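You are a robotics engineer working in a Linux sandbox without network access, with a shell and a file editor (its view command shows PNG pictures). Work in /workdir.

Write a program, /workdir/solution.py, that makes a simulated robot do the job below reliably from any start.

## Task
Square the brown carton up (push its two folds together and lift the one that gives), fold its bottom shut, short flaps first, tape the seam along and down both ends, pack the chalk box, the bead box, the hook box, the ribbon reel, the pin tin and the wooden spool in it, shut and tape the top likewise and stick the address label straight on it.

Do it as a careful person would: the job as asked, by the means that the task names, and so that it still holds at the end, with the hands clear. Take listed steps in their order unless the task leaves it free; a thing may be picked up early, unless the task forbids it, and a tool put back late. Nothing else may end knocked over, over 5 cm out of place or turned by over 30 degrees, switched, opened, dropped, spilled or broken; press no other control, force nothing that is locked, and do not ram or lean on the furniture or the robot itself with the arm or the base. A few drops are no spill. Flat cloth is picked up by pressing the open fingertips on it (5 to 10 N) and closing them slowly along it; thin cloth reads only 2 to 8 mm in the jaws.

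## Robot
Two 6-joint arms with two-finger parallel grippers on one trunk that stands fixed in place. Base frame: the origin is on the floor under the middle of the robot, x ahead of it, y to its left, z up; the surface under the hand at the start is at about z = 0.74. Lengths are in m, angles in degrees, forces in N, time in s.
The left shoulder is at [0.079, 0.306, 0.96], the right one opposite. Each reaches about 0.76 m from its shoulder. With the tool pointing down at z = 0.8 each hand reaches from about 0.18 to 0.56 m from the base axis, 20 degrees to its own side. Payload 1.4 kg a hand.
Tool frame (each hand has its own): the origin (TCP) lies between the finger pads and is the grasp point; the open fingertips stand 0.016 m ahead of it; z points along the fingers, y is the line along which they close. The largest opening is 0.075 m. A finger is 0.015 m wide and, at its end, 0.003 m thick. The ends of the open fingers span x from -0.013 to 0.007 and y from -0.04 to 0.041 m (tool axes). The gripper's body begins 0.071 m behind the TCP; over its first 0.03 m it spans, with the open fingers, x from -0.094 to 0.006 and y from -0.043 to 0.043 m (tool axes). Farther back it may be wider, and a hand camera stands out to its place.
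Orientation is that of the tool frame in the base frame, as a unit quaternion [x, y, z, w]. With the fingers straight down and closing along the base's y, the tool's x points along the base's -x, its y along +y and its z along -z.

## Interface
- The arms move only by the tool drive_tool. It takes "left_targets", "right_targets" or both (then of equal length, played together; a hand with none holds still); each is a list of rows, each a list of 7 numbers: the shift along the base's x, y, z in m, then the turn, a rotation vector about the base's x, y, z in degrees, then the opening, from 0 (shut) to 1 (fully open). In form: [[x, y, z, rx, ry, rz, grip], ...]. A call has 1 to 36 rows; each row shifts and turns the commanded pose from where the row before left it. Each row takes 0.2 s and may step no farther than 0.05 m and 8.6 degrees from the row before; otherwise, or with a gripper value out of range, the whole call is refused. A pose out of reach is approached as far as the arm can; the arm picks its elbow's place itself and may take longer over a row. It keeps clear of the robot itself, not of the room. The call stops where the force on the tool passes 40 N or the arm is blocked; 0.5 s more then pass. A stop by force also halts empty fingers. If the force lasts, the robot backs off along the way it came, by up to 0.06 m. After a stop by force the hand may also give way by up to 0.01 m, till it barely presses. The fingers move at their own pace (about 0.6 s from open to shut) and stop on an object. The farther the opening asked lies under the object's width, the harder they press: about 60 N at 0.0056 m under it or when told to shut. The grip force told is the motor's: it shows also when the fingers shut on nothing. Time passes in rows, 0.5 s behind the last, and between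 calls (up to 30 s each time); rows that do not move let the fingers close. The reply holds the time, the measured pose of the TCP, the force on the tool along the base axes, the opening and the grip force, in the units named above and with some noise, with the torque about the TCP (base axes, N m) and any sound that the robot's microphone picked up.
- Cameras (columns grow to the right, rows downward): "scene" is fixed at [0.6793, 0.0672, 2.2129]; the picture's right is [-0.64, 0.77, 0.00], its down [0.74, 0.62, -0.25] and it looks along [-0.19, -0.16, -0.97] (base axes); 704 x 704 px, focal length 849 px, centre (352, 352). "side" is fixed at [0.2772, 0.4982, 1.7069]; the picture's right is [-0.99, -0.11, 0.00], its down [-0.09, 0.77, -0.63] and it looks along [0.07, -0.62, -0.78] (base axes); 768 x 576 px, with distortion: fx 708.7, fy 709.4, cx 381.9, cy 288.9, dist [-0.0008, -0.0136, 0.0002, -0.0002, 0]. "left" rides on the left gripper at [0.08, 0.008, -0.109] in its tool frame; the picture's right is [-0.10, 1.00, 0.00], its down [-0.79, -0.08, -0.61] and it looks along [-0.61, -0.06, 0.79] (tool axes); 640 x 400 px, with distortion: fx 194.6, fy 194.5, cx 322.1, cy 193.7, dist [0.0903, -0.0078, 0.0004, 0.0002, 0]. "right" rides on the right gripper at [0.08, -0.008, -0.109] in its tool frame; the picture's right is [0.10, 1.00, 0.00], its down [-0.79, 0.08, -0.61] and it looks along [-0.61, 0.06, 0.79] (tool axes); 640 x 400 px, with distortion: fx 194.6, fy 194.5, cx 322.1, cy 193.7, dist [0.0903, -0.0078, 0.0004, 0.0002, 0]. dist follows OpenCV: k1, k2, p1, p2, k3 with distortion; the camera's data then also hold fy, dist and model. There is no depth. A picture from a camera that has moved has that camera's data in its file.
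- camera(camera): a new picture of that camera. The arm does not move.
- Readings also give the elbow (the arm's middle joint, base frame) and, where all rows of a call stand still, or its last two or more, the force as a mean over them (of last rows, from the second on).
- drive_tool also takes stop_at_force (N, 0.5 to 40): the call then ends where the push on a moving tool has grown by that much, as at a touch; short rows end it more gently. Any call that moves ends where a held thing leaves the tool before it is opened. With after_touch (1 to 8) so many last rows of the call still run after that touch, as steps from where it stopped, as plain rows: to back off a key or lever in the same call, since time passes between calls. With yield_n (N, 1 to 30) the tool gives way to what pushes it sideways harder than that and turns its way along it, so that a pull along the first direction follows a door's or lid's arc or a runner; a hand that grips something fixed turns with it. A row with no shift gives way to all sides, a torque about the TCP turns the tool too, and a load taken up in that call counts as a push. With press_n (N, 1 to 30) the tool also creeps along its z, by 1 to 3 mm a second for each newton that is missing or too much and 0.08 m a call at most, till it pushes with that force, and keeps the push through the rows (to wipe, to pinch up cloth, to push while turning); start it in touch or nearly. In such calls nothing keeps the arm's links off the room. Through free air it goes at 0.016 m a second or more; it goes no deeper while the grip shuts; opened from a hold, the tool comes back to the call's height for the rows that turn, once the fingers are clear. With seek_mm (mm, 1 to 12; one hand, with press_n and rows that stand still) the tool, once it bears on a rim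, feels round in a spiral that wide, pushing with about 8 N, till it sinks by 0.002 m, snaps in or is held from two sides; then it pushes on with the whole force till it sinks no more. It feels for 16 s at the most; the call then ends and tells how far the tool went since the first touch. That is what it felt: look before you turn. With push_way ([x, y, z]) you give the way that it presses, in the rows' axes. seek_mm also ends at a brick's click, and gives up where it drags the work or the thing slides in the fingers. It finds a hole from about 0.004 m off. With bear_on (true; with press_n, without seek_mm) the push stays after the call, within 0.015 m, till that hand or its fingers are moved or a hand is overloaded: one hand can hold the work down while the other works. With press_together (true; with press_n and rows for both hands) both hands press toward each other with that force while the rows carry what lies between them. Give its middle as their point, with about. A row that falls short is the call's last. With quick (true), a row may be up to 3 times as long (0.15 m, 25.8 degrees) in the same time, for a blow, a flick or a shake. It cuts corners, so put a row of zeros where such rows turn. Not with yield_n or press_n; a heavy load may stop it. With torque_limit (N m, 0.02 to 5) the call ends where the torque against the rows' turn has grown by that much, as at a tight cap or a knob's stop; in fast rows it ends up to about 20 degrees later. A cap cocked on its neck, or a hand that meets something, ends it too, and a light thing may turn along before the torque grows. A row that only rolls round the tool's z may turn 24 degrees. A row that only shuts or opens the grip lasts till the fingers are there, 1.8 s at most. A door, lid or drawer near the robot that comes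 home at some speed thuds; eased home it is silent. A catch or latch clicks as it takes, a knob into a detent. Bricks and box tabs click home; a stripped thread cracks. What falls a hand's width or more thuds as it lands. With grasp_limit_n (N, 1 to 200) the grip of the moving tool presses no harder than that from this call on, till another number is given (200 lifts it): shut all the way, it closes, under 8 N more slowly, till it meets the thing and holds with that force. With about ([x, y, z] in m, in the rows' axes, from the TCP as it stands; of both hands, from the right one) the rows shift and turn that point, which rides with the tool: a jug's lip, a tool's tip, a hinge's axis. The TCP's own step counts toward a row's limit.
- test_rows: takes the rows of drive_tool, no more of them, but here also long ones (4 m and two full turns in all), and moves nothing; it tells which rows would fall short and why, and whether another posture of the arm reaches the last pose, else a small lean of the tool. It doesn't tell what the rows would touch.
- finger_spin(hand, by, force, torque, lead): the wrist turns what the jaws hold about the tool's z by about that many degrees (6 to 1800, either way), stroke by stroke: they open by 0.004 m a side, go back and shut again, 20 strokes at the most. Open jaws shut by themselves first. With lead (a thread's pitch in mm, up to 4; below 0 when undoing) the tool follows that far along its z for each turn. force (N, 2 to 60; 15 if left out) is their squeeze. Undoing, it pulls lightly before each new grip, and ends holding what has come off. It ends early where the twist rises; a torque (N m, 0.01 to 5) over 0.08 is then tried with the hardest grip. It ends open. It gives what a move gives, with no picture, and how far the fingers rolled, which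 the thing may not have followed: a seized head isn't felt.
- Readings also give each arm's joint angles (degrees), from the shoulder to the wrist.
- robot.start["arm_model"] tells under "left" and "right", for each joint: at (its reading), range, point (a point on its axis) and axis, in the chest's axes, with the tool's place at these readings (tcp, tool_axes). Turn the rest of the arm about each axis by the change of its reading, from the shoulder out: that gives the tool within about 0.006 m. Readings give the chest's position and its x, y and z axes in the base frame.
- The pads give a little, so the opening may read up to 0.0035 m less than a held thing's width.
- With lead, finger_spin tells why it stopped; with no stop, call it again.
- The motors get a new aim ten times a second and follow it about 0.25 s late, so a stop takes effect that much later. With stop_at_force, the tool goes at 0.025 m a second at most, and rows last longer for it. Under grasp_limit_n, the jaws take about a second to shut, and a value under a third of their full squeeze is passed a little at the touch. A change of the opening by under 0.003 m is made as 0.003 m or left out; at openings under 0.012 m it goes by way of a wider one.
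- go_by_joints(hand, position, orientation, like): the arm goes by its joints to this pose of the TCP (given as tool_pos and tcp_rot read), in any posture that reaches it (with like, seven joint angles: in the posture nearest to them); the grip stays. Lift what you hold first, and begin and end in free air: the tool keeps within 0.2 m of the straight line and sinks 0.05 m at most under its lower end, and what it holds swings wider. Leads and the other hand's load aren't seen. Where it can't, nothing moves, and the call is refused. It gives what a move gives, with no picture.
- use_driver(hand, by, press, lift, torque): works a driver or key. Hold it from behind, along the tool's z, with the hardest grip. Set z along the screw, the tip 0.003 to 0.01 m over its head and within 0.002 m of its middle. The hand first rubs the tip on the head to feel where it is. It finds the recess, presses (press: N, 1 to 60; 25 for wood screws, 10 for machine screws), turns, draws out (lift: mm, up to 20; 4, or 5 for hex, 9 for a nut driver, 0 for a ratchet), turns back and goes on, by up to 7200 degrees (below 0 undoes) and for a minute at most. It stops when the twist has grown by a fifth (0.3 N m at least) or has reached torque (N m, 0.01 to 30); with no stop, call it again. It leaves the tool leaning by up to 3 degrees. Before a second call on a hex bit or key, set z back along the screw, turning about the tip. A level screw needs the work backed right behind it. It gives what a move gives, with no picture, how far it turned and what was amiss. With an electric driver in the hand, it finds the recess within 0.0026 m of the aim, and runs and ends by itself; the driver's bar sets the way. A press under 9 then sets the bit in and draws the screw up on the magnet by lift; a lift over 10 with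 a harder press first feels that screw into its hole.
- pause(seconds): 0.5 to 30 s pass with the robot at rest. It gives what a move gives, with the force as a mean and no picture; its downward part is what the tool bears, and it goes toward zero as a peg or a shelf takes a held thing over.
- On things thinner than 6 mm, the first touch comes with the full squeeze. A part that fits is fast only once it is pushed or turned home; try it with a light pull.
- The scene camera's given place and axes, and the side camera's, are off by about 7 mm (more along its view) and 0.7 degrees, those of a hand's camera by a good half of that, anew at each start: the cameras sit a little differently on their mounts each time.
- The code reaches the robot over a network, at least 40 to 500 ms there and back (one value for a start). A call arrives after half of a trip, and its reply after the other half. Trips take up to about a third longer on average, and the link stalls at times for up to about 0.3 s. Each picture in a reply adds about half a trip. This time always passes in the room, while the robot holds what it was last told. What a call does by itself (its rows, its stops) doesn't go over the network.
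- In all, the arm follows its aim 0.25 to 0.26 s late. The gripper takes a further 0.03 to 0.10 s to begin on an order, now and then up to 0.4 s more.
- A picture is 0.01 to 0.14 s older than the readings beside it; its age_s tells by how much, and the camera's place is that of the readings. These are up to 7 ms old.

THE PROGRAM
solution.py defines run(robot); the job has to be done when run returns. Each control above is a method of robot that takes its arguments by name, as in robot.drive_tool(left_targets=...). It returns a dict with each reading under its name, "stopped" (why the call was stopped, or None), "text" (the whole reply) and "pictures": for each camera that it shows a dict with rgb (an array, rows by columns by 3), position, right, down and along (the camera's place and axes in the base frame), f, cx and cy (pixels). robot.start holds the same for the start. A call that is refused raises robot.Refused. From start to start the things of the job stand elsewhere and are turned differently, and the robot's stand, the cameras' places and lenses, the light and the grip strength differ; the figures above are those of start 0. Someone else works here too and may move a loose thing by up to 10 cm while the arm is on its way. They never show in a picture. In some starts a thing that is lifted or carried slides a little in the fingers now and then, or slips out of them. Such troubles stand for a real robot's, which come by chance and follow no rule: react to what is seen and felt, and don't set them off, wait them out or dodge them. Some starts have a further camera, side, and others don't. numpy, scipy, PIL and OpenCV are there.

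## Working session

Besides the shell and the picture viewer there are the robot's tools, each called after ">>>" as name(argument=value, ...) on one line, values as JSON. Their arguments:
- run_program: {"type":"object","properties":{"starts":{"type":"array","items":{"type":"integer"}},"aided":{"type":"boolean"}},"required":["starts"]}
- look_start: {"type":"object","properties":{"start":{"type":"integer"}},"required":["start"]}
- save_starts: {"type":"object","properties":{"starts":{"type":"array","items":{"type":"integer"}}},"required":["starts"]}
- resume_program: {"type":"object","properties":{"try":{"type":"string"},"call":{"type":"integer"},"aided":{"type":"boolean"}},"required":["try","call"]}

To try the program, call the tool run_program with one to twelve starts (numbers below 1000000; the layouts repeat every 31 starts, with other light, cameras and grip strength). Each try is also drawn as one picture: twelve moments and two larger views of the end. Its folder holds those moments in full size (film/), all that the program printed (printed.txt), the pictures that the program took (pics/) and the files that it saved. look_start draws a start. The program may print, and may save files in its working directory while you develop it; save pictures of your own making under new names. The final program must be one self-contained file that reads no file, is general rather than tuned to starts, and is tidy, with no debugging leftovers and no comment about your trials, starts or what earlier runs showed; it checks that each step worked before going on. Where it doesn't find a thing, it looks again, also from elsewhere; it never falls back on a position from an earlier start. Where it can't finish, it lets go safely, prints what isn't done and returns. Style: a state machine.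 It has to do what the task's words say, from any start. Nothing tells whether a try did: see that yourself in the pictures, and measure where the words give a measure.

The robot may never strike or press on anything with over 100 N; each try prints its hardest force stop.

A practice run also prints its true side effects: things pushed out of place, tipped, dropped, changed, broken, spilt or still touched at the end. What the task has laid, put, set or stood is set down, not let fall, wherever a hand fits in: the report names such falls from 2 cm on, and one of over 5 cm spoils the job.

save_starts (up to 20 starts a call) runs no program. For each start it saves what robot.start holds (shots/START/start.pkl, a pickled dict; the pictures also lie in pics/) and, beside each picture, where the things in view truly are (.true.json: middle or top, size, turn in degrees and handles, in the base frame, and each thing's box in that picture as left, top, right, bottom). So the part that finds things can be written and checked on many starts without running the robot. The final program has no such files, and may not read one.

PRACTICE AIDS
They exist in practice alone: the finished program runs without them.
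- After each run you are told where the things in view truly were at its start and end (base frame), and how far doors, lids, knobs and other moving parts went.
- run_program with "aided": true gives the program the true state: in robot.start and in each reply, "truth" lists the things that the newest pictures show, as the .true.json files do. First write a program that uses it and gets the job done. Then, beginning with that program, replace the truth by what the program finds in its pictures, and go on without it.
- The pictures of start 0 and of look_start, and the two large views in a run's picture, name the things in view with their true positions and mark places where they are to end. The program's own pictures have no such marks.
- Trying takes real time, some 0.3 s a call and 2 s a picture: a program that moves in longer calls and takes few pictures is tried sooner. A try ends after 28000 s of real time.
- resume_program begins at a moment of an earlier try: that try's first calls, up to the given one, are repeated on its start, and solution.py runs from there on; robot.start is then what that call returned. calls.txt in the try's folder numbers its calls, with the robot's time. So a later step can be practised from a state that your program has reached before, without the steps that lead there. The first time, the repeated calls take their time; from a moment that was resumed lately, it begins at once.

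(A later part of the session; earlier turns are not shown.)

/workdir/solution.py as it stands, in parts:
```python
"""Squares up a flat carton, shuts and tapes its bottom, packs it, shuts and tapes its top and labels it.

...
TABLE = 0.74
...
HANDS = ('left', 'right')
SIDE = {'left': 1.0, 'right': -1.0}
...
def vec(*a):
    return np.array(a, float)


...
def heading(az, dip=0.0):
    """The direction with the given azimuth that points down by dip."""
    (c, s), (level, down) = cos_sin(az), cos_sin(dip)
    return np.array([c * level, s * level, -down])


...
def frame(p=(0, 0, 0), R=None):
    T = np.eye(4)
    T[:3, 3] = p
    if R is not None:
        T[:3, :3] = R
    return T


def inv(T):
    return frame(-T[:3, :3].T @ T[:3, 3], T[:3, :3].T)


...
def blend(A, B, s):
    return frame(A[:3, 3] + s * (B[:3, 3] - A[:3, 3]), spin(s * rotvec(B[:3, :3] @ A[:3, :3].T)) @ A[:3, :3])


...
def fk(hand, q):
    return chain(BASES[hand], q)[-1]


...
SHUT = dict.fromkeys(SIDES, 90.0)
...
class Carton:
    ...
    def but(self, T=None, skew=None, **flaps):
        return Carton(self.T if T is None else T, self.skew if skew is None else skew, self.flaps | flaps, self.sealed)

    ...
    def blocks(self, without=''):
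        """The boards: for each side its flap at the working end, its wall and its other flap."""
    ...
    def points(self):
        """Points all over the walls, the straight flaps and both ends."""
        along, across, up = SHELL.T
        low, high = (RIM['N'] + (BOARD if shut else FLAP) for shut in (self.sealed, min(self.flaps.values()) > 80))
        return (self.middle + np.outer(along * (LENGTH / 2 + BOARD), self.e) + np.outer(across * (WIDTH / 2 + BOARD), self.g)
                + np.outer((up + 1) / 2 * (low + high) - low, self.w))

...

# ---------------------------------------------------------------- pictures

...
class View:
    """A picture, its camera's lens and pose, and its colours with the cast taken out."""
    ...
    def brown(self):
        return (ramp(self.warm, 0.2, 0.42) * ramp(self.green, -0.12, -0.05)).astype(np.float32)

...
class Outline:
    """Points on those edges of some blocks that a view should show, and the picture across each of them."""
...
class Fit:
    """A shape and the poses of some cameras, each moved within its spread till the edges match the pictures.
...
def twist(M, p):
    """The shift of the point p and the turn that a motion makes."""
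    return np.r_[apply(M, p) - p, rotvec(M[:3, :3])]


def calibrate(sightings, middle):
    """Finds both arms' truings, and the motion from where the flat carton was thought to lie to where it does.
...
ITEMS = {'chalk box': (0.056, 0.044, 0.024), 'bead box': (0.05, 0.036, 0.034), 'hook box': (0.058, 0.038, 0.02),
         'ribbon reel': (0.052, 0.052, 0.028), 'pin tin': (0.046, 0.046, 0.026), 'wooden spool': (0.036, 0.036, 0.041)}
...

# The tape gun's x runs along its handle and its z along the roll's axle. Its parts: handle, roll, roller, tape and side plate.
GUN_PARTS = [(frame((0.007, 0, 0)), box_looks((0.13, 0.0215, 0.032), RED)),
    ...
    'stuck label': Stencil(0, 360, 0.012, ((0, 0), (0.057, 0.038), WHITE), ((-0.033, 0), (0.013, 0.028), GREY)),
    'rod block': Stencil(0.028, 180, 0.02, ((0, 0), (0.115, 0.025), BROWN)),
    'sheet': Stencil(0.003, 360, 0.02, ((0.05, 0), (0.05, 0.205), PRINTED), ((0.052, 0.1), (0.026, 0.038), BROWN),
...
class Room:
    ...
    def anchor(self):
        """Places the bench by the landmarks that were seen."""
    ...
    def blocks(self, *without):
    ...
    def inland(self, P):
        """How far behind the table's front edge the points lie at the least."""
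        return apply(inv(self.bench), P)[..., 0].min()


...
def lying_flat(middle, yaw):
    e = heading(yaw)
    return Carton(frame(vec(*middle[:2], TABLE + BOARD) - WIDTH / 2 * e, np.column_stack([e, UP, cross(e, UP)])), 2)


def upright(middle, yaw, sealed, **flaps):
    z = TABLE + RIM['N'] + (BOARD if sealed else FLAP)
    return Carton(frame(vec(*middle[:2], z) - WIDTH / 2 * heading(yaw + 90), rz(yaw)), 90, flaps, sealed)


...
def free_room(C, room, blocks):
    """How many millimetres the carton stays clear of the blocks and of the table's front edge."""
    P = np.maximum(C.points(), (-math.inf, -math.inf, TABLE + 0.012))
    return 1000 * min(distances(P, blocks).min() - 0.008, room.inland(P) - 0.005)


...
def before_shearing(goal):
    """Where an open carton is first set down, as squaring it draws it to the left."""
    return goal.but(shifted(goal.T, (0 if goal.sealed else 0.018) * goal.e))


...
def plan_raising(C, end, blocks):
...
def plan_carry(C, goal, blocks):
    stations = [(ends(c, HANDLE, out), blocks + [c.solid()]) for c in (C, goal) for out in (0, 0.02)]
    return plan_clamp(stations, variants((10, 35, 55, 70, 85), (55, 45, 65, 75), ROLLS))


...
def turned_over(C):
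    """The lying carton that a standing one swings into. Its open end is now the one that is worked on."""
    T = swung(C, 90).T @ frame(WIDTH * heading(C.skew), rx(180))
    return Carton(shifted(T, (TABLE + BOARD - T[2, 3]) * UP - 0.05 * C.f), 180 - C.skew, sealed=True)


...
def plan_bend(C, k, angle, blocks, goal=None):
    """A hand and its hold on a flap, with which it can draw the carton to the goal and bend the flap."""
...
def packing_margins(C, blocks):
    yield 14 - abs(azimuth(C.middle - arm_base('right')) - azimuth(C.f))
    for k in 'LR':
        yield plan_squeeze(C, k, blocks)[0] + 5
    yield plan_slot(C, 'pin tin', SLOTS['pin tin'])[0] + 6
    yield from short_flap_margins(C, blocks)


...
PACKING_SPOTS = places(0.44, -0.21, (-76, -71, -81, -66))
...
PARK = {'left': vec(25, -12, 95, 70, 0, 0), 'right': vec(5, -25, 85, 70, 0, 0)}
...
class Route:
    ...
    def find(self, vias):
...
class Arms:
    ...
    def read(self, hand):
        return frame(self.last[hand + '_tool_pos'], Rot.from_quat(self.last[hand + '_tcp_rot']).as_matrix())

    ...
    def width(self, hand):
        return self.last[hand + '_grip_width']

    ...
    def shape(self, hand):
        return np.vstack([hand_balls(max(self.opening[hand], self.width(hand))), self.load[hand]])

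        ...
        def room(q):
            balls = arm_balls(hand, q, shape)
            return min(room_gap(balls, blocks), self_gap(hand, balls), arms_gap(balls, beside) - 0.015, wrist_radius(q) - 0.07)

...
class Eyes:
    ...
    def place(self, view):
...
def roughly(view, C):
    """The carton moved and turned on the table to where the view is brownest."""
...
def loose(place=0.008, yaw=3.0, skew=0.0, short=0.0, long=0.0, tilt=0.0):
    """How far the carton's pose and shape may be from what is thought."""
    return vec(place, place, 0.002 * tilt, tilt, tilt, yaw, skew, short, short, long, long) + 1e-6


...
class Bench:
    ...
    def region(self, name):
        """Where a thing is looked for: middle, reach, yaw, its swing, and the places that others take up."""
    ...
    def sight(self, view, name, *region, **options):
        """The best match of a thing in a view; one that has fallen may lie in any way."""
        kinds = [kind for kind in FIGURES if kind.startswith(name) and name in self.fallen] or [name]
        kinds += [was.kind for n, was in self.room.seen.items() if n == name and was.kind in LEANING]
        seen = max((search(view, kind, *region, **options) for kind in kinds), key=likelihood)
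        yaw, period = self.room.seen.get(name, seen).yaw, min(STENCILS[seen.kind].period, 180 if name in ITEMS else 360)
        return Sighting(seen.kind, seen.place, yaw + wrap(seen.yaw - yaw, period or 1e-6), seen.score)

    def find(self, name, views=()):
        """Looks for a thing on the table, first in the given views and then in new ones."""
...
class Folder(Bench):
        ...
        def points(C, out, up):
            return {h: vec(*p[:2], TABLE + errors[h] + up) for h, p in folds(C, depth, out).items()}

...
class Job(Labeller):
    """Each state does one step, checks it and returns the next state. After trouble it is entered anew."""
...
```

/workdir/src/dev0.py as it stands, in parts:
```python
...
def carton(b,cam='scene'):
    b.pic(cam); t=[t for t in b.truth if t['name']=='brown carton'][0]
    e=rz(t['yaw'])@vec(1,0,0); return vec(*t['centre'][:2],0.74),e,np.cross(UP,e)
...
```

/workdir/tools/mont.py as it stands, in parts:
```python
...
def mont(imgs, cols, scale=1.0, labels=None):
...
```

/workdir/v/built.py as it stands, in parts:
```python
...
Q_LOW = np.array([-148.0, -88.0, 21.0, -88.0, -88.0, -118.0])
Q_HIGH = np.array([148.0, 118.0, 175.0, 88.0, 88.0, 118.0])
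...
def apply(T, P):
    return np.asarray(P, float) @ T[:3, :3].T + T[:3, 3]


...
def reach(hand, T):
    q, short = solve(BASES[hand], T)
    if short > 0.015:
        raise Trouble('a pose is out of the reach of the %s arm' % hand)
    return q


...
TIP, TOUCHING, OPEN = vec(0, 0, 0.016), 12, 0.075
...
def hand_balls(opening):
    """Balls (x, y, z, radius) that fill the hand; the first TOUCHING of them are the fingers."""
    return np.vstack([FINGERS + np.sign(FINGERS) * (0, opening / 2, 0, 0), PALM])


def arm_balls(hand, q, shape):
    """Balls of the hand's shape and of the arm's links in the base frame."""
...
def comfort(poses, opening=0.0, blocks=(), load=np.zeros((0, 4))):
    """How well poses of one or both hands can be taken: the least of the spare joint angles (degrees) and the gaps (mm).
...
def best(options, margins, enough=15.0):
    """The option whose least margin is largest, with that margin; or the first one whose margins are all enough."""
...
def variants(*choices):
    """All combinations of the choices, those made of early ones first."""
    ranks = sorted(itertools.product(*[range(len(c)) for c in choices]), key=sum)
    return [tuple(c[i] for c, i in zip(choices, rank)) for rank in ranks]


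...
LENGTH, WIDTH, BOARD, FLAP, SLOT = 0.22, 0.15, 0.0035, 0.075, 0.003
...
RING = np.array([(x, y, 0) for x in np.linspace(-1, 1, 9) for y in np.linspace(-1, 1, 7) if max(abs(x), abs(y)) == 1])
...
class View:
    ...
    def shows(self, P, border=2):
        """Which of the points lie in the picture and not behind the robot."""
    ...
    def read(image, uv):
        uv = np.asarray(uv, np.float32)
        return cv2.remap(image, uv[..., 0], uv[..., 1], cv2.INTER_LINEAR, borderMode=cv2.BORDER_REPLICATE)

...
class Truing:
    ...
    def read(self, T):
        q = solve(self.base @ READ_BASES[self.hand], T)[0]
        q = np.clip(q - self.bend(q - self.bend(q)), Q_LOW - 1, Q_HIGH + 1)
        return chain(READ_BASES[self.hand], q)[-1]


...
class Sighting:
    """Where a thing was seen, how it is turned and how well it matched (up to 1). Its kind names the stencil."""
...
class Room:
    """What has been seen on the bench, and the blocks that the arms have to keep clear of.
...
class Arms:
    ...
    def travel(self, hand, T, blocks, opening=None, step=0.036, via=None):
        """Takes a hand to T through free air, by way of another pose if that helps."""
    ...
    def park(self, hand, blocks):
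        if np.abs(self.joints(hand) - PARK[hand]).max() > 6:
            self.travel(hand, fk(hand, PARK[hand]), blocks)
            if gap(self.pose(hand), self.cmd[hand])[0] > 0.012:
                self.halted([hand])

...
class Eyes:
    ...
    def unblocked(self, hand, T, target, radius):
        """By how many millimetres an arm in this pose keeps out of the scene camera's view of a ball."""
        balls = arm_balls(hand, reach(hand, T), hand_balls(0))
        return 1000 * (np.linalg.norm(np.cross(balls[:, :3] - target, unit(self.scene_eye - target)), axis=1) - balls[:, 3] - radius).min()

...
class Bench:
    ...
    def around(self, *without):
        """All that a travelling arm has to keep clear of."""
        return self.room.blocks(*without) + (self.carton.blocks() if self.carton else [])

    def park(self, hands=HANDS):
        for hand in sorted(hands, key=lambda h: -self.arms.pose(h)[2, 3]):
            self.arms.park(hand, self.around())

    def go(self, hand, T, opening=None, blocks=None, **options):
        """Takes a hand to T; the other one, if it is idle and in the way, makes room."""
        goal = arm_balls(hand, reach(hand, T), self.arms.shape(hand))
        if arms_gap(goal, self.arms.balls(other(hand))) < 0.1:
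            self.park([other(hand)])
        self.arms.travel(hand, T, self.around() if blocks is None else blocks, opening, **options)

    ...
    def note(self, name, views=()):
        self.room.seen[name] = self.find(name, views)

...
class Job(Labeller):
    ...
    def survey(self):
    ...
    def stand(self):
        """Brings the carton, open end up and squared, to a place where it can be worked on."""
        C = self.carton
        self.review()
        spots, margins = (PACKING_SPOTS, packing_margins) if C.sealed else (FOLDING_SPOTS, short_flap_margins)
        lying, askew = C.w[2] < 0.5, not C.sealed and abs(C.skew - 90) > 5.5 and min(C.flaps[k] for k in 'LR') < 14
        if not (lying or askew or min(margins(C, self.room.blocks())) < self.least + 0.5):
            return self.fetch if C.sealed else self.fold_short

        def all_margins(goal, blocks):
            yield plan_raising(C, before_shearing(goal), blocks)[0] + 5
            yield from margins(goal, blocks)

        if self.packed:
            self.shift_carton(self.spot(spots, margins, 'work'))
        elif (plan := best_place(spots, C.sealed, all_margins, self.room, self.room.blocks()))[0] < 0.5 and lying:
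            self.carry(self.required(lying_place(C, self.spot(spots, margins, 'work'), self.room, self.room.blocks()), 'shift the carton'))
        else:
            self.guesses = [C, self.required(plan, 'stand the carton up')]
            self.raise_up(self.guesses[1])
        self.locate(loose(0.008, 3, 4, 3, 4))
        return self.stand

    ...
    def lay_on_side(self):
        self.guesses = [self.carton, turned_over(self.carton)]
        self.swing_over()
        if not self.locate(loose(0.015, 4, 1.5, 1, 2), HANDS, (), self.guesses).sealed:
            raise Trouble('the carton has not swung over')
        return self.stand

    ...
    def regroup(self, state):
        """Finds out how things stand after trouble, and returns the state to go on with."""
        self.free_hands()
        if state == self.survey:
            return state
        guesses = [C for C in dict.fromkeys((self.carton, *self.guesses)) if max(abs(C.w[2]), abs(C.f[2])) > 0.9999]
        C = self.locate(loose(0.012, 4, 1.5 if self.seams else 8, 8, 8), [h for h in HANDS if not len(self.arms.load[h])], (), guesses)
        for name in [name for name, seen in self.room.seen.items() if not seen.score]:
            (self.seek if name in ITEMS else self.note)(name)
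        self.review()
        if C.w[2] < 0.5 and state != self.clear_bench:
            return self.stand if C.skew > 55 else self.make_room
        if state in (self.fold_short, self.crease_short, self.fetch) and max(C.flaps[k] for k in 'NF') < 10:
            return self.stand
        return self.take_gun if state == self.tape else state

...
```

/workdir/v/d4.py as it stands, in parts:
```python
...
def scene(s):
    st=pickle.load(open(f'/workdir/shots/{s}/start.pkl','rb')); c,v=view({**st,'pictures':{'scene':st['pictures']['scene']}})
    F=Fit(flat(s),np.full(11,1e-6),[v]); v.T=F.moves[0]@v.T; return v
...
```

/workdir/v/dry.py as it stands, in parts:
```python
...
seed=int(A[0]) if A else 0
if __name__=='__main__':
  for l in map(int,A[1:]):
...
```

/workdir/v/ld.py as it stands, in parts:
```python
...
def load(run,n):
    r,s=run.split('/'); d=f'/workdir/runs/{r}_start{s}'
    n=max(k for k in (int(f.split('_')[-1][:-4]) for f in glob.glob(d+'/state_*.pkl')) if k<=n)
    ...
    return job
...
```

View /workdir/v/a.png

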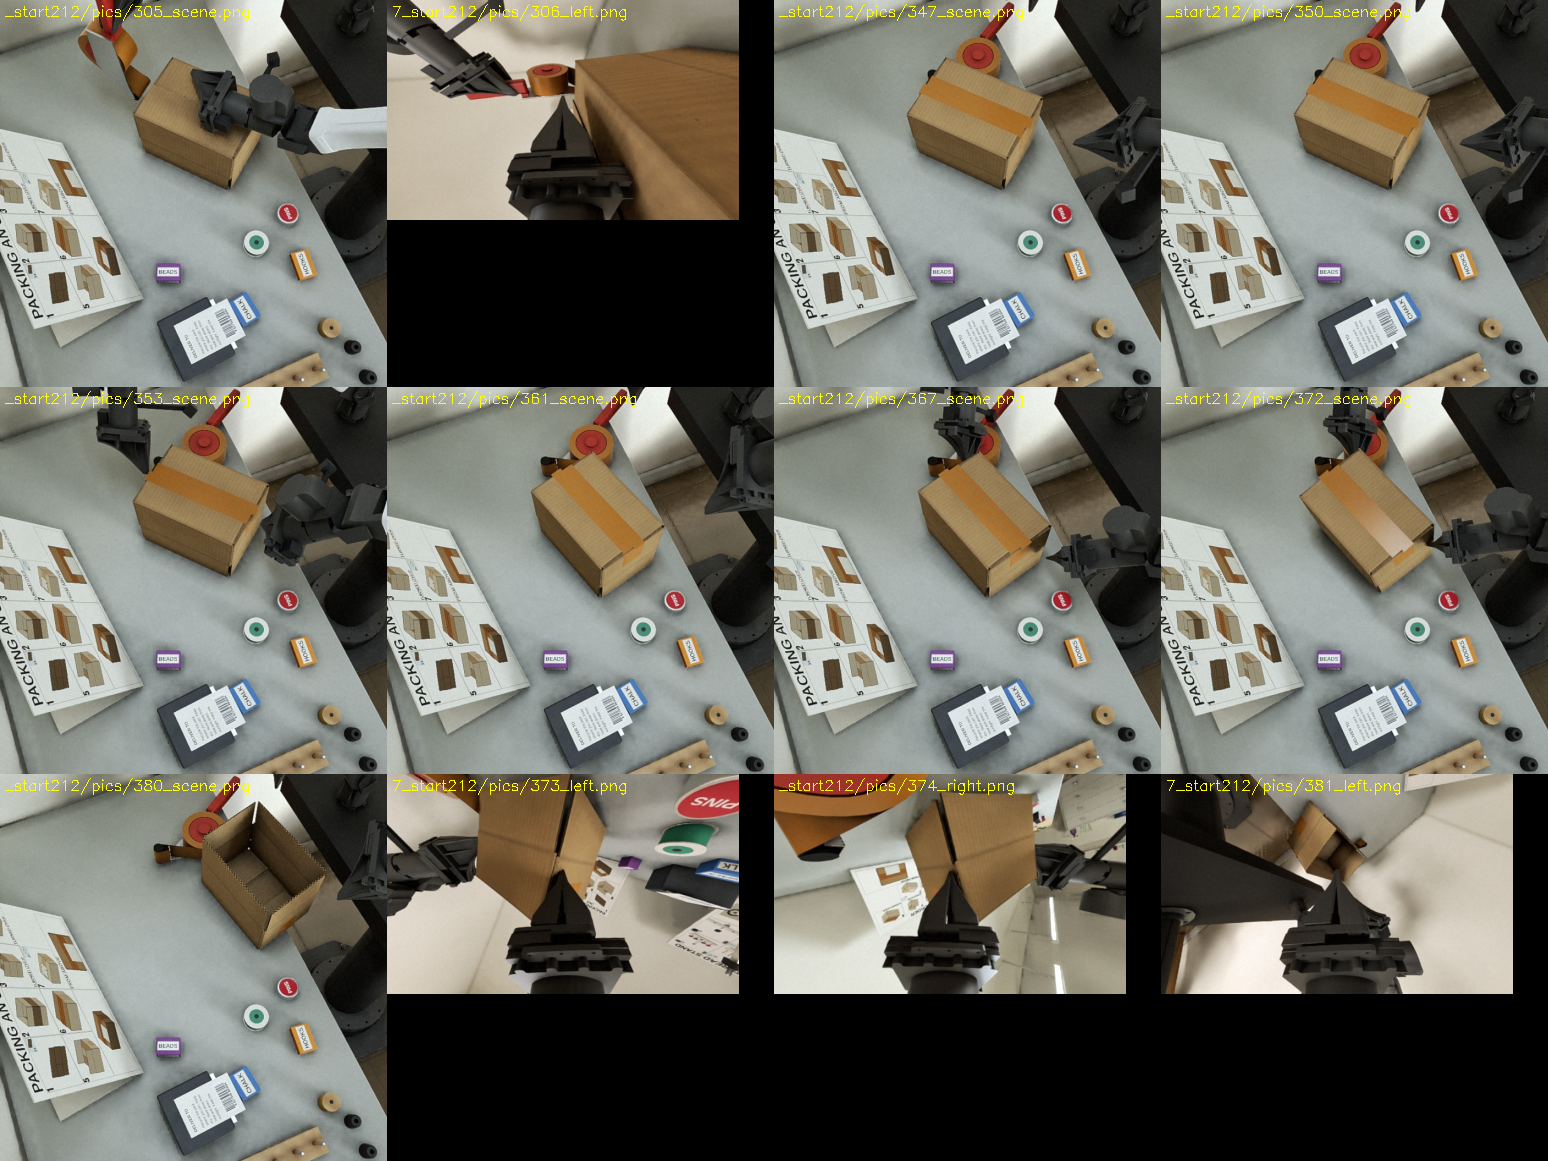

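```bash
cd /workdir && cat > v/s206.py <<'E'
import sys, json, glob, time, importlib.util
import numpy as np, cv2
np.set_printoptions(precision=3, suppress=True, linewidth=200)
spec = importlib.util.spec_from_file_location('S', sys.argv[1]); S = importlib.util.module_from_spec(spec); spec.loader.exec_module(S)
globals().update({k: v for k, v in vars(S).items() if not k.startswith('__')})
def picture(p):
    d = json.load(open(p[:-4] + '.json')); d['rgb'] = cv2.imread(p)[:, :, ::-1].copy(); return d
READ0 = {'left': frame([0.299, 0.3931, 0.9525], Rot.from_quat([-0.002, 1.0, 0.003, -0.004]).as_matrix()),
         'right': frame([0.3141, -0.2396, 0.9553], Rot.from_quat([-0.002, 1.0, 0.003, 0.002]).as_matrix())}
MOUNT = {h: inv(READ0[h]) @ View(picture('start0/pics/000_%s.png' % h)).T for h in HANDS}
class Fake:
    Refused = KeyError
    def __init__(s): s.p = None
    def pause(s, seconds):
        r = {}
        for h in HANDS:
            T = fk(h, PARKED[h]) if 'PARKED' in globals() and np.shape(PARKED[h]) == (6,) else frame(vec(0.1, SIDE[h] * 0.62, 1.0), READ0[h][:3, :3])
            r |= {h + '_tool_pos': T[:3, 3], h + '_tcp_rot': Rot.from_matrix(T[:3, :3]).as_quat(), h + '_grip_width': 0.0}
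        return r
    def camera(s, camera): return {'pictures': {camera: picture(s.p)}}
def setup():
    robot = Fake(); job = Job(robot)
    def look(p):
        robot.p = p; return job.eyes.look(p[:-4].split('_')[-1])
    return job, look
def draw(p, view, C, move=np.eye(4)):
    im = cv2.imread(p); v = copy.copy(view); v.T = move @ view.T; v.hidden = np.zeros((0, 4))
    for u in Outline(v, C.blocks(), 5.0).uv: cv2.circle(im, tuple(int(round(x)) for x in u), 1, (0, 255, 0), -1)
    return im
if __name__ == '__main__':
    sys.path.insert(0, 'tools'); from mont import mont
    P = [p for p in sorted(glob.glob('runs/%s/pics/*.png' % sys.argv[2]), key=lambda p: int(p.split('/')[-1].split('_')[0])) if '/000_' not in p]
    job, look = setup(); scene = look(P[0])
    flat = job.find('flat carton', [scene]); print(flat.place, flat.yaw, flat.score)
    scene.spread = vec(0, 0, 0.015, 0, 0, 0) + 1e-6
    fit = Fit(lying_flat(flat.place, flat.yaw), loose(0.012, 3), [scene]); C = fit.shape
    print('fit', C.T[:3, 3], C.yaw, fit.support, fit.found, fit.moves[0][:3, 3])
    ims = [draw(P[0], scene, C, fit.moves[0])[250:650, 64:]]; sightings = []
    for p in P[1:11]:
        view = look(p); f = Fit(C, loose(0, 0), [view]); h = view.camera
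        print(p[-13:], 'found %.0f support %.2f' % (f.found, f.support), f.x[-6:], 'level %.2f' % view.level)
        ims.append(draw(p, view, C, f.moves[0]))
        if len(ims) == 2: b = cv2.cvtColor((255 * view.brown()).astype(np.uint8), 8)
        if f.found > 80 and f.support > 0.5:
            sightings.append((h, view.reads[h], f.moves[0] @ view.tool @ job.arms.truing[h].mount, f.P[-6:, -6:] * np.outer(view.spread, view.spread)))
    t, slide, misses = calibrate(sightings, C.middle); print([s[0] for s in sightings], misses, twist(slide, C.middle))
    cv2.imwrite('v/a.png', mont(ims + [b], 3, 0.85))
E
time python3 v/s206.py solution.py 137_start206; sed -n '1947,1952p;2170,2176p' solution.py
```

```text
[ 0.435 -0.491  0.748] -83.95751787122651 0.6223462820053101
fit [ 0.424 -0.409  0.744] -82.52921106633765 0.5287833641562878 139.6747 [ 0.    -0.    -0.013]
/007_left.png found 136 support 0.51 [-1.333 -1.52  -0.685  0.318 -0.183 -0.042] level 5.27
/009_left.png found 251 support 0.74 [ 4.157 -0.384  2.047  0.588 -0.206  0.252] level 5.34
/012_left.png found 27 support 0.08 [-0.114 -0.088  0.326 -0.905 -0.076  0.105] level 5.30
/014_left.png found 0 support 0.00 [0. 0. 0. 0. 0. 0.] level 5.21
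/016_left.png found 0 support 0.00 [0. 0. 0. 0. 0. 0.] level 5.19
020_right.png found 123 support 0.57 [-0.618  0.234  0.064 -0.531  0.79   0.144] level 5.16
023_right.png found 278 support 0.82 [-0.565 -5.649  0.728  0.403  0.916 -0.082] level 5.11
025_right.png found 98 support 0.55 [-0.821 -0.194  0.78  -0.685  0.745  0.011] level 5.29
028_right.png found 124 support 0.74 [-1.711  0.632 -1.508 -0.21   0.964 -0.072] level 5.26
030_right.png found 104 support 0.23 [-0.518  0.966 -1.689  0.849  0.172  0.854] level 5.29
['left', 'left', 'right', 'right', 'right', 'right'] [   3.684 3761.754   67.016 4817.487    4.973   10.433] [ 0.011  0.014  0.     0.     0.    -0.494]
# ---------------------------------------------------------------- moving the arms

PARK = {'left': vec(25, -12, 95, 70, 0, 0), 'right': vec(5, -25, 85, 70, 0, 0)}
NO_LOAD = np.zeros((0, 4))


    def park(self, hand, blocks):
        if np.abs(self.joints(hand) - PARK[hand]).max() > 6:
            self.travel(hand, fk(hand, PARK[hand]), blocks)
            if gap(self.pose(hand), self.cmd[hand])[0] > 0.012:
                self.halted([hand])

    def withdraw(self, hand, blocks):
real	0m3.558s
user	0m3.740s
sys	0m0.113s
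```

View /workdir/v/a.png

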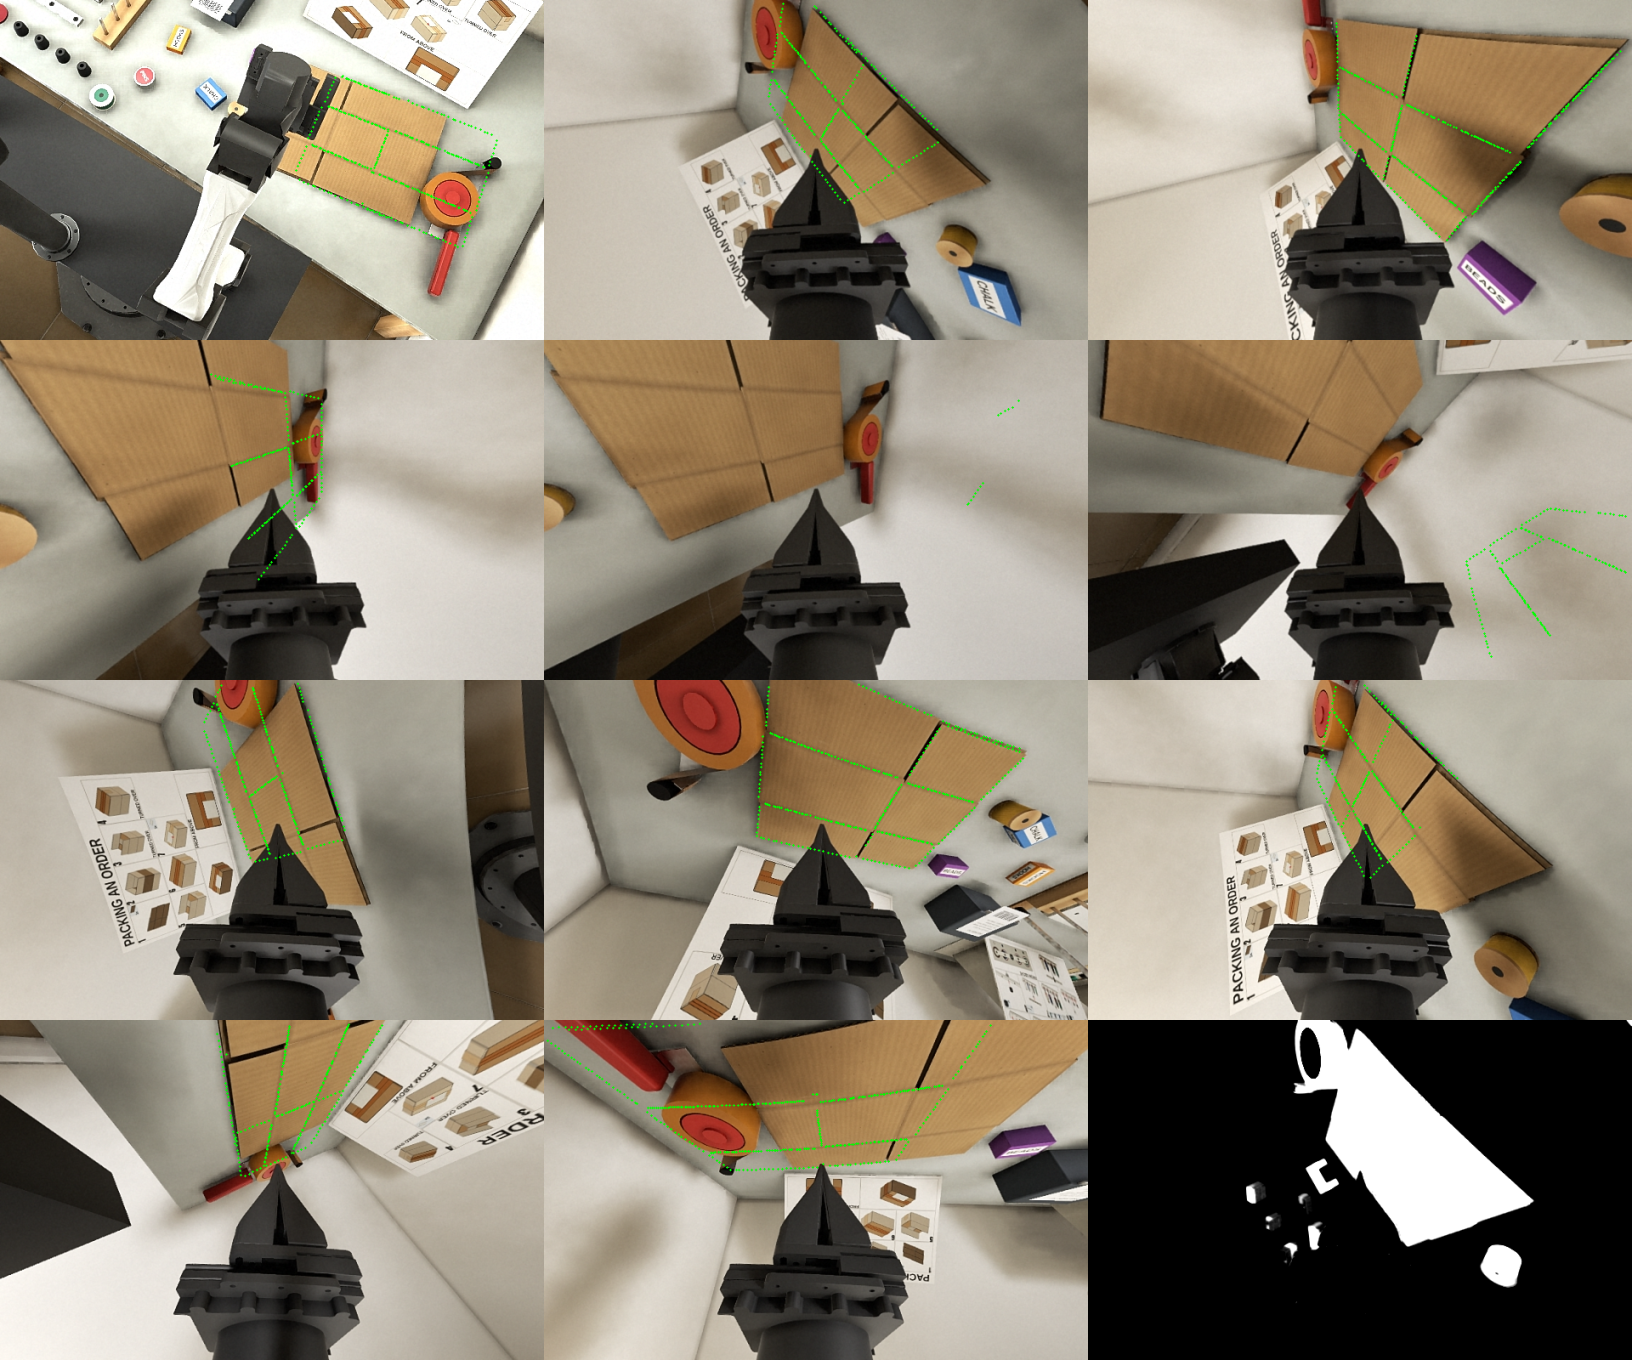

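```bash
cd /workdir && sed -n '314,353p;1058,1104p;1230,1275p;2154,2169p' solution.py; grep -n "def survey\|def lay_on_side\|def watch\|def turned_over\|def go_both" src/*.py
cat > v/s212.py <<'E'
import sys; sys.path.insert(0,'v'); sys.path.insert(0,'tools')
import s206; from s206 import *; from mont import mont
import pickle
s206.PARKED = PARK
D='runs/137_start212/pics/'
P = [p for p in sorted(glob.glob(D+'*.png'), key=lambda p: int(p.split('/')[-1].split('_')[0])) if '/000_' not in p]
job, look = setup(); scene = look(P[0]); t=time.time()
flat = job.find('flat carton', [scene]); job.carton = lying_flat(flat.place, flat.yaw)
true = lying_flat(vec(0.514,-0.123,0)+0.075*heading(-71), -71)
scene.pivot, scene.spread = scene.T[:3, 3], vec(0.007, 0.007, 0.012, 0.7, 0.7, 0.7)
job.eyes.scene_move = Fit(true, loose(0, 0), [scene]).moves[0]; job.eyes.place(scene); job.carton = true
for name in ('rod block', 'sheet', 'label', *ITEMS):
    try: job.room.seen[name] = job.sight(scene, name, *job.region(name)); job.room.anchor()
    except Exception as e: print(name, e)
v = look(D+'380_scene.png'); job.room.seen['tape gun'] = job.sight(v, 'tape gun', vec(0.42,-0.47,TABLE), 0.15, 0, 40); print(job.room.seen['tape gun'].place, job.room.seen['tape gun'].score)
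v0 = look(D+'361_scene.png'); C0 = upright((0.5,-0.2), -76, False, **SHUT)
f = Fit(roughly(v0, C0), loose(0.015, 6), [v0]); was = f.shape; print('before', was.middle, was.yaw, f.support)
views = [v, look(D+'381_left.png'), look(D+'382_right.png')]; ims=[]
for d in (0.156,):
    guesses = [was, turned_over(was), upright(was.middle - d * was.f, was.yaw, True)]
    for rough in (0, 1):
        for G in guesses:
            f = Fit(roughly(v, G), loose(0.03, 8, 3, 2, 4), views) if rough else Fit(G, loose(0.015, 4, 1.5, 1, 2), views)
            print(rough, G.sealed, G.w[2], 'sup %.2f found %.0f key %.2f' % (f.support, f.found, f.support * f.found ** 0.15), f.shape.middle, f.shape.yaw, 'moved', (f.shape.middle - was.middle) @ was.f)
C = f.shape; room = job.room; blocks = room.blocks()
print('inland', room.inland(C.points()), room.inland(C.middle[None]), room.inland(was.middle[None]), 'free', free_room(C, room, blocks), time.time() - t)
print('packing margins', list(packing_margins(C, blocks)), time.time() - t)
goal = upright(*PACKING_SPOTS[0], True)
print('raising', plan_raising(C, before_shearing(goal), blocks), time.time() - t)
for k in 'FN':
    for share in (1, 0.5): print('bend', k, share, plan_bend(C, k, -1, blocks, C.but(blend(C.T, goal.T, share))))
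print('carry', plan_carry(C, goal, blocks)[0], time.time() - t)
E
timeout 60 python3 v/s212.py solution.py
```

```text
def comfort(poses, opening=0.0, blocks=(), load=np.zeros((0, 4))):
    """How well poses of one or both hands can be taken: the least of the spare joint angles (degrees) and the gaps (mm).

    The fingers may touch the table and the work. The load is the right hand's."""
    joints = {hand: ik(hand, T) for hand, T in poses.items()}
    least = min(spare(hand, q) for hand, q in joints.items())
    if least < 0:
        return least - 30
    shape = hand_balls(opening)
    arms = [arm_balls(hand, q, shape if hand == 'left' else np.vstack([shape, load])) for hand, q in joints.items()]
    gaps = [min(self_gap(hand, balls) - 0.008, room_gap(balls[TOUCHING:], blocks)) for hand, balls in zip(joints, arms)]
    fingers = np.vstack([balls[:TOUCHING] for balls in arms])
    gaps.append(2 * (distances(fingers[:, :3], [b for b in blocks if not b.work]) - fingers[:, 3]).min())
    if len(arms) == 2:
        left, right = map(as_read, joints, arms)
        gaps += [arms_gap(*arms) - 0.018, arms_gap(left[-8:], right[:len(shape)]) - 0.038]
    return min(least, 1000 * min(gaps))


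def best(options, margins, enough=15.0):
    """The option whose least margin is largest, with that margin; or the first one whose margins are all enough."""
    top = (-math.inf, None)
    for option in options:
        least = math.inf
        for margin in margins(option):
            least = min(least, margin)
            if least <= top[0] + 0.02:
                break
        else:
            top = (least, option)
            if least >= enough:
                break
    return top


def variants(*choices):
    """All combinations of the choices, those made of early ones first."""
    ranks = sorted(itertools.product(*[range(len(c)) for c in choices]), key=sum)
    return [tuple(c[i] for c, i in zip(choices, rank)) for rank in ranks]

class Room:
    """What has been seen on the bench, and the blocks that the arms have to keep clear of.

    The bench's frame has its origin at the table's front edge, where the side wall meets it."""

    LANDMARKS = {'tape gun': frame((0.122, 0.133, 0), rz(8)), 'rod block': frame((0.257, 0.983, 0))}

    def __init__(self):
        self.seen = {}
        self.bench = None

    def anchor(self):
        """Places the bench by the landmarks that were seen."""
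        names = [n for n in self.LANDMARKS if n in self.seen]
        seen, known = [self.seen[n].T for n in names], [self.LANDMARKS[n] for n in names]
        yaw = azimuth(seen[-1][:3, 0]) - azimuth(known[-1][:3, 0])
        spans = [(poses[-1] - poses[0])[:2, 3] for poses in (seen, known)]
        agree = len(names) == 2 and abs(np.linalg.norm(spans[0]) - np.linalg.norm(spans[1])) < 0.025
        if agree and abs(azimuth(spans[0]) - azimuth(spans[1]) - yaw) < 6:
            yaw = azimuth(spans[0]) - azimuth(spans[1])
        self.bench = frame(seen[-1][:3, 3] - rz(yaw) @ known[-1][:3, 3], rz(yaw))
        self.bench[2, 3] = TABLE

    def shapes(self, name):
        T = frame((*self.seen[name].place[:2], TABLE), rz(self.seen[name].yaw))
        if name == 'sheet':
            return [Block(T @ frame(R=ry(-58)) @ frame((0.146, 0, -0.03)), (0.15, 0.21, 0.033))]
        if name in ITEMS:
            return item_blocks(self.seen[name].kind, T[:3, 3], self.seen[name].yaw, 0.007)
        if name == 'tape gun':
            return gun_blocks(lying_gun(self.seen[name]))
        feeder = ((0.027, (0.12, 0.118, 0.075)), (-0.03, (0.076, 0.054, 0.075)))
        return [standing(apply(T, (0, y, 0)), self.seen[name].yaw, size) for y, size in feeder]

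    def things(self, *without):
        return [b for name in self.seen if name not in (*without, 'rod block') for b in self.shapes(name)]

    def blocks(self, *without):
        if self.bench is None:
            return [standing(p, 0, size) for p, size in (((0.6, 0), (0.85, 2, 0.1)), ((0.5, -0.81), (2, 0.5, 2)),
                                                         ((0.9, 0), (0.5, 2, 0.27)), ((0.8, 0.6), (0.55, 0.95, 0.24)))]
        fixtures = [((0.0, -0.241), (3.0, 0.5, 2.0)), ((0.94, 0.5), (0.5, 3.0, 2.0)),
                    ((0.257, 0.983), (0.24, 0.052, 0.03)), ((0.24, 0.983), (0.18, 0.012, 0.105)),
                    ((0.347, 0.983), (0.045, 0.035, 0.23)), ((0.067, 1.27), (0.03, 0.6, 0.035)),
                    ((0.25, 1.4), (0.22, 0.7, 0.12)), ((0.58, 1.3), (0.25, 0.54, 0.27))]
        blocks = [standing(apply(self.bench, (*p, 0)), azimuth(self.bench[:3, 0]), size) for p, size in fixtures]
        return blocks + self.things(*without)


def on_far_flap(C, dip, roll, above=0.0):
    """The hand with its jaws round the edge of the far flap, or with their middle that much above it."""
    R = pointing(C.yaw + 90, dip, roll)
    edge = C.hinge('F')[0] + FLAP * turn(C.e, C.flaps['F']) @ C.w + BOARD / 2 * C.f
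    return frame(edge + 0.011 * R[:, 2] + above * cross(C.e, R[:, 2]), R)


def raising(C, end, dip, roll, height):
    """Carton and hand on the way from lying or standing to standing elsewhere, held by the far flap from the third step on.

    The flap of a lying carton first rests on the lower jaw."""
    if C.w[2] < 0.5:
        start, steps = rolled_up(C), [(0, 90, 0, 0.008), (0, 78, 0, 0.015), (0, 62, 0, 0.008), (0.15, 50, 0.7 * height, 0), (0.6, 38, height, 0)]
    else:
        start, steps = C, [(0, 0, 0, 0)] * 3 + [(0, 14, 0, 0), (0, 26, height, 0)]
    poses = []
    for share, tilt, lift, above in steps + [(1, 26, height, 0), (1, 14, 0.002, 0), (1, 7, 0, 0)]:
        c = tilted(start.but(blend(start.T, end.T, share)), tilt)
        c = c.but(shifted(c.T, lift * UP), **C.flaps)
        poses.append((c, on_far_flap(c, float(np.clip(94 - tilt, dip, 79 if poses else 69)), roll, above)))
    return poses


def before_shearing(goal):
    """Where an open carton is first set down, as squaring it draws it to the left."""
    return goal.but(shifted(goal.T, (0 if goal.sealed else 0.018) * goal.e))


def set_down(leaning, roll):
    return on_far_flap(tilted(leaning, -6), 71 if leaning.sealed else 78, roll)


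def plan_raising(C, end, blocks):
    def margins(option):
        steps = raising(C, end, *option)
        for T in (backed(steps[0][1], 0.035), backed(set_down(steps[-1][0], option[1]), 0.036)):
            yield comfort({'right': T}, 0.04, blocks) + 4
        for c, T in steps[::-1]:
            yield comfort({'right': T}, 0, blocks)
        for c, T in steps[3:-1]:
            yield 1000 * distances(c.points(), blocks).min()

    return best(variants((30, 37, 44), (-90, 90), (0.02, 0.06)), margins, 8)

    def travel(self, hand, T, blocks, opening=None, step=0.036, via=None):
        """Takes a hand to T through free air, by way of another pose if that helps."""
        if opening is not None:
            self.opening[hand] = opening
        shape, beside, vias = self.shape(hand), self.balls(other(hand)), [] if via is None else [ik(hand, via)]

        def room(q):
            balls = arm_balls(hand, q, shape)
            return min(room_gap(balls, blocks), self_gap(hand, balls), arms_gap(balls, beside) - 0.015, wrist_radius(q) - 0.07)

        routes = (Route(self.joints(hand), reach(hand, T), room, berth, self.rng) for berth in (0.035, 0.015))
        way = next(filter(None, (route.find([q for q in vias if spare(hand, q) > 0]) for route in routes)), None)
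        if not way:
            raise Trouble('no clear way for the %s arm' % hand)
        self.run({hand: [P for a, b in zip(way, way[1:]) for P in by_joints(hand, a, b, step, 7.5 * step / 0.036)]})

src/eyes.py:58:    def watch(self, hand, target, radius, blocks, skip=0, **options):
src/job.py:25:    def survey(self):
src/job.py:191:    def lay_on_side(self):
src/job1.py:58:    def go_both(self, poses, opening):
src/plan.py:211:def turned_over(C):
[ 0.29  -0.496  0.769] 0.7389944791793823
before [ 0.481 -0.181  0.866] -76.14010040777184 0.7367361368862544
0 False 1.0 sup 0.06 found 146 key 0.12 [ 0.443 -0.16   0.866] -78.67780568080653 moved -0.031720748292712424
0 True 5.992651125163367e-14 sup 0.43 found 385 key 1.06 [ 0.363 -0.218  0.818] -77.45601425877717 moved -0.12248982972155287
0 True 1.0 sup 0.66 found 605 key 1.73 [ 0.342 -0.22   0.794] -78.78418487721163 moved -0.14397288298873465
1 False 1.0 sup 0.62 found 496 key 1.56 [ 0.342 -0.22   0.866] -78.59828377181019 moved -0.14372063389052972
1 True 5.992651125163367e-14 sup 0.40 found 369 key 0.97 [ 0.362 -0.218  0.818] -77.95495810706693 moved -0.12409827141231425
1 True 1.0 sup 0.66 found 597 key 1.73 [ 0.342 -0.22   0.794] -78.90502978406936 moved -0.1435215660204748
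inland 0.03819319641814603 0.1528655736971489 0.280639328318936 free 12.909654175663302 9.178058862686157
packing margins [9.111682428710232, np.float64(11.440558294623965), np.float64(13.230119775871328), np.float64(5.958730148902897), 59.98941951615673, 36.42743203426559, np.float64(11.709547785844691), np.float64(11.440558294623965), np.float64(20.811556360251554), np.float64(13.230119775871328), np.float64(11.838497010894342)] 9.28358769416809
raising (np.float64(5.565405958225155), (30, -90, 0.06)) 9.32547116279602
bend F 1 (-32.46010627782778, ('right', -15, -0.025, -1))
bend F 0.5 (17.934576709083828, ('left', 45, -0.025, -1))
bend N 1 (15.426607363302082, ('right', 0, 0, 1))
bend N 0.5 (15.426607363302082, ('right', 0, 0, 1))
carry 16.819836653392734 9.406477451324463
```

```bash
cd /workdir && cp -r src bak/src134 && python3 - <<'E'
def sub(f, a, b):
    s = open(f).read(); assert s.count(a) == 1, (f, a, s.count(a)); open(f, 'w').write(s.replace(a, b))
sub('src/job.py', '''    def survey(self):
        self.carton, self.room = None, Room()
        self.park()
''', '''    def survey(self):
        """Finds the things on the bench. When it is entered anew, the arms first clear the scene camera's view."""
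        self.park()
        if self.carton:
            self.stand_aside()
        self.carton, self.room = None, Room()
''')
sub('src/job1.py', '''    def go(self, hand, T, opening=None''', '''    def stand_aside(self):
        """Swings each parked arm to where it least hides the carton from the scene camera."""
        blocks = self.around()
        for hand in HANDS:
            def margins(T):
                yield comfort({hand: T}, OPEN, blocks)
                yield 12 + 0.05 * self.eyes.unblocked(hand, T, self.carton.middle, 0.25)

            postures = variants((0, 30, 60, 75, -30), (0, -15, -30))
            poses = [fk(hand, PARK[hand] + (SIDE[hand] * swing, lean, 0, 0, 0, 0)) for swing, lean in postures]
            self.arms.travel(hand, best(poses, margins, 12)[1], blocks)

    def go(self, hand, T, opening=None''')
sub('src/job.py', '''        self.guesses = [self.carton, turned_over(self.carton)]
''', '''        """Swings the carton onto its side. It may also roll on, till it stands on its bottom."""
        C = self.carton
        self.guesses = [C, turned_over(C), upright(C.middle - WIDTH * C.f, C.yaw, True)]
''')
sub('src/job.py', '''        if not (lying or askew or min(''', '''        overhangs = self.room.inland(C.middle) < WIDTH / 3
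        if not (lying or askew or overhangs or min(''')
sub('src/job.py', "if state in (self.fold_short, self.crease_short, self.fetch) and", "if state in (self.fold_short, self.crease_short, self.lay_on_side, self.fetch) and")
E
python3 tools/build.py; diff v/built.py bak/solution134.py | grep -c '^[<>]'; cat tools/dr.sh
cat > v/s206b.py <<'E'
import sys; sys.path.insert(0,'v')
import s206; from s206 import *
s206.PARKED = PARK
job, look = setup(); robot = job.arms.robot; scene = look('runs/137_start206/pics/004_scene.png')
state = robot.pause(0)
def drive(**k):
    print('drive', {a: len(b) for a, b in k.items()}); return state | {'text': '', 'stopped': None}
robot.drive_tool = drive
flat = job.find('flat carton', [scene]); print(flat.place, flat.score); job.carton = lying_flat(flat.place, flat.yaw)
for name in ('rod block', 'sheet'): job.note(name, [scene]); job.room.anchor()
true = lying_flat(vec(0.434,-0.304,0)+0.075*heading(-83), -83)
job.stand_aside()
P = np.vstack([apply(b.T, RING * b.half) for b in true.blocks()])
print('parked shows', scene.shows(P).mean())
v = copy.copy(scene); v.hidden = np.vstack([arm_balls(h, reach(h, job.arms.cmd[h]), hand_balls(0)) for h in HANDS])
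print({h: reach(h, job.arms.cmd[h]) for h in HANDS}, 'aside shows', v.shows(P).mean(), Q_LOW, Q_HIGH, [comfort({h: job.arms.cmd[h]}, OPEN, job.around()) for h in HANDS])
scene.spread = vec(0, 0, 0.015, 0, 0, 0) + 1e-6
fit = Fit(true, loose(0.012, 3), [scene]); job.eyes.scene_move = fit.moves[0]; C = fit.shape
again = Fit(C, loose(0.006, 1.5), [look('runs/137_start206/pics/033_scene.png')]); print('again', fit.support, again.support, np.linalg.norm(again.shape.middle - C.middle), C.middle - true.middle)
E
cat > v/s212b.py <<'E'
import sys; sys.path.insert(0,'v')
import s206; from s206 import *
s206.PARKED = PARK
job, look = setup(); room = job.room
room.seen['rod block'] = Sighting('rod block', vec(0.585, 0.319, 0.77), -2, 1); room.anchor()
v = look('runs/137_start212/pics/380_scene.png'); job.carton = C = upright((0.342, -0.22), -78.8, True)
room.seen['sheet'] = job.sight(v, 'sheet', *job.region('sheet')); room.seen['tape gun'] = job.sight(v, 'tape gun', vec(0.42,-0.47,TABLE), 0.15, 0, 40)
print('inland', room.inland(C.middle), {n: (s.place, s.score) for n, s in room.seen.items()})
job.review = lambda: None; job.locate = lambda *a: None
job.raise_up = lambda goal: print('raise_up to', goal.middle, goal.yaw, plan_raising(C, before_shearing(goal), room.blocks()))
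t = time.time(); print(job.stand().__name__, time.time() - t)
E
(timeout 40 python3 v/s212b.py v/built.py > v/o212.txt 2>&1 &  timeout 40 python3 v/s206b.py v/built.py; wait); cat v/o212.txt
```

```text
/workdir/v/built.py 3472 lines; longest 161
26
#!/bin/bash
# dr.sh seed layouts... : dry runs, prints only those with remarks
export OMP_NUM_THREADS=1 OPENBLAS_NUM_THREADS=1; s=$1; shift; L=(${@:-$(seq 0 30)}); A=(); B=()
for i in ${!L[@]}; do if ((i%2)); then A+=(${L[i]}); else B+=(${L[i]}); fi; done
python3 /workdir/v/dry.py $s ${A[@]} > /tmp/d0.txt 2>&1 & python3 /workdir/v/dry.py $s ${B[@]} > /tmp/d1.txt 2>&1; wait
cat /tmp/d0.txt /tmp/d1.txt | grep -v "lifts[0-9]*  | Done" | sed 's/there is no room to/NR/g; s/required:[0-9]*<req:[0-9]*<//g; s/Trouble in //g' | cut -c1-330
[ 0.436 -0.474  0.748] 0.6306555867195129
drive {'left_targets': 1}
drive {'right_targets': 4}
parked shows 0.7886904761904762
{'left': array([ 25., -12.,  95.,  70.,   0.,  -0.]), 'right': array([ 35., -25.,  85.,  70.,   0.,  -0.])} aside shows 1.0 [-148.  -88.   21.  -88.  -88. -118.] [148. 118. 175.  88.  88. 118.] [18.0, 18.0]
again 0.8451959018905958 0.8563608908850067 0.00024881099274181835 [-0.019  0.005 -0.   ]
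inland 0.03295885775700785 {'rod block': (array([0.585, 0.319, 0.77 ]), 1), 'sheet': (array([ 0.746, -0.142,  0.743]), 0.764114260673523), 'tape gun': (array([ 0.284, -0.488,  0.769]), 0.7419641017913818)}
raise_up to [ 0.46  -0.17   0.794] -71.0 (np.float64(6.804358770122573), (30, -90, 0.02))
stand 0.8488671779632568
```

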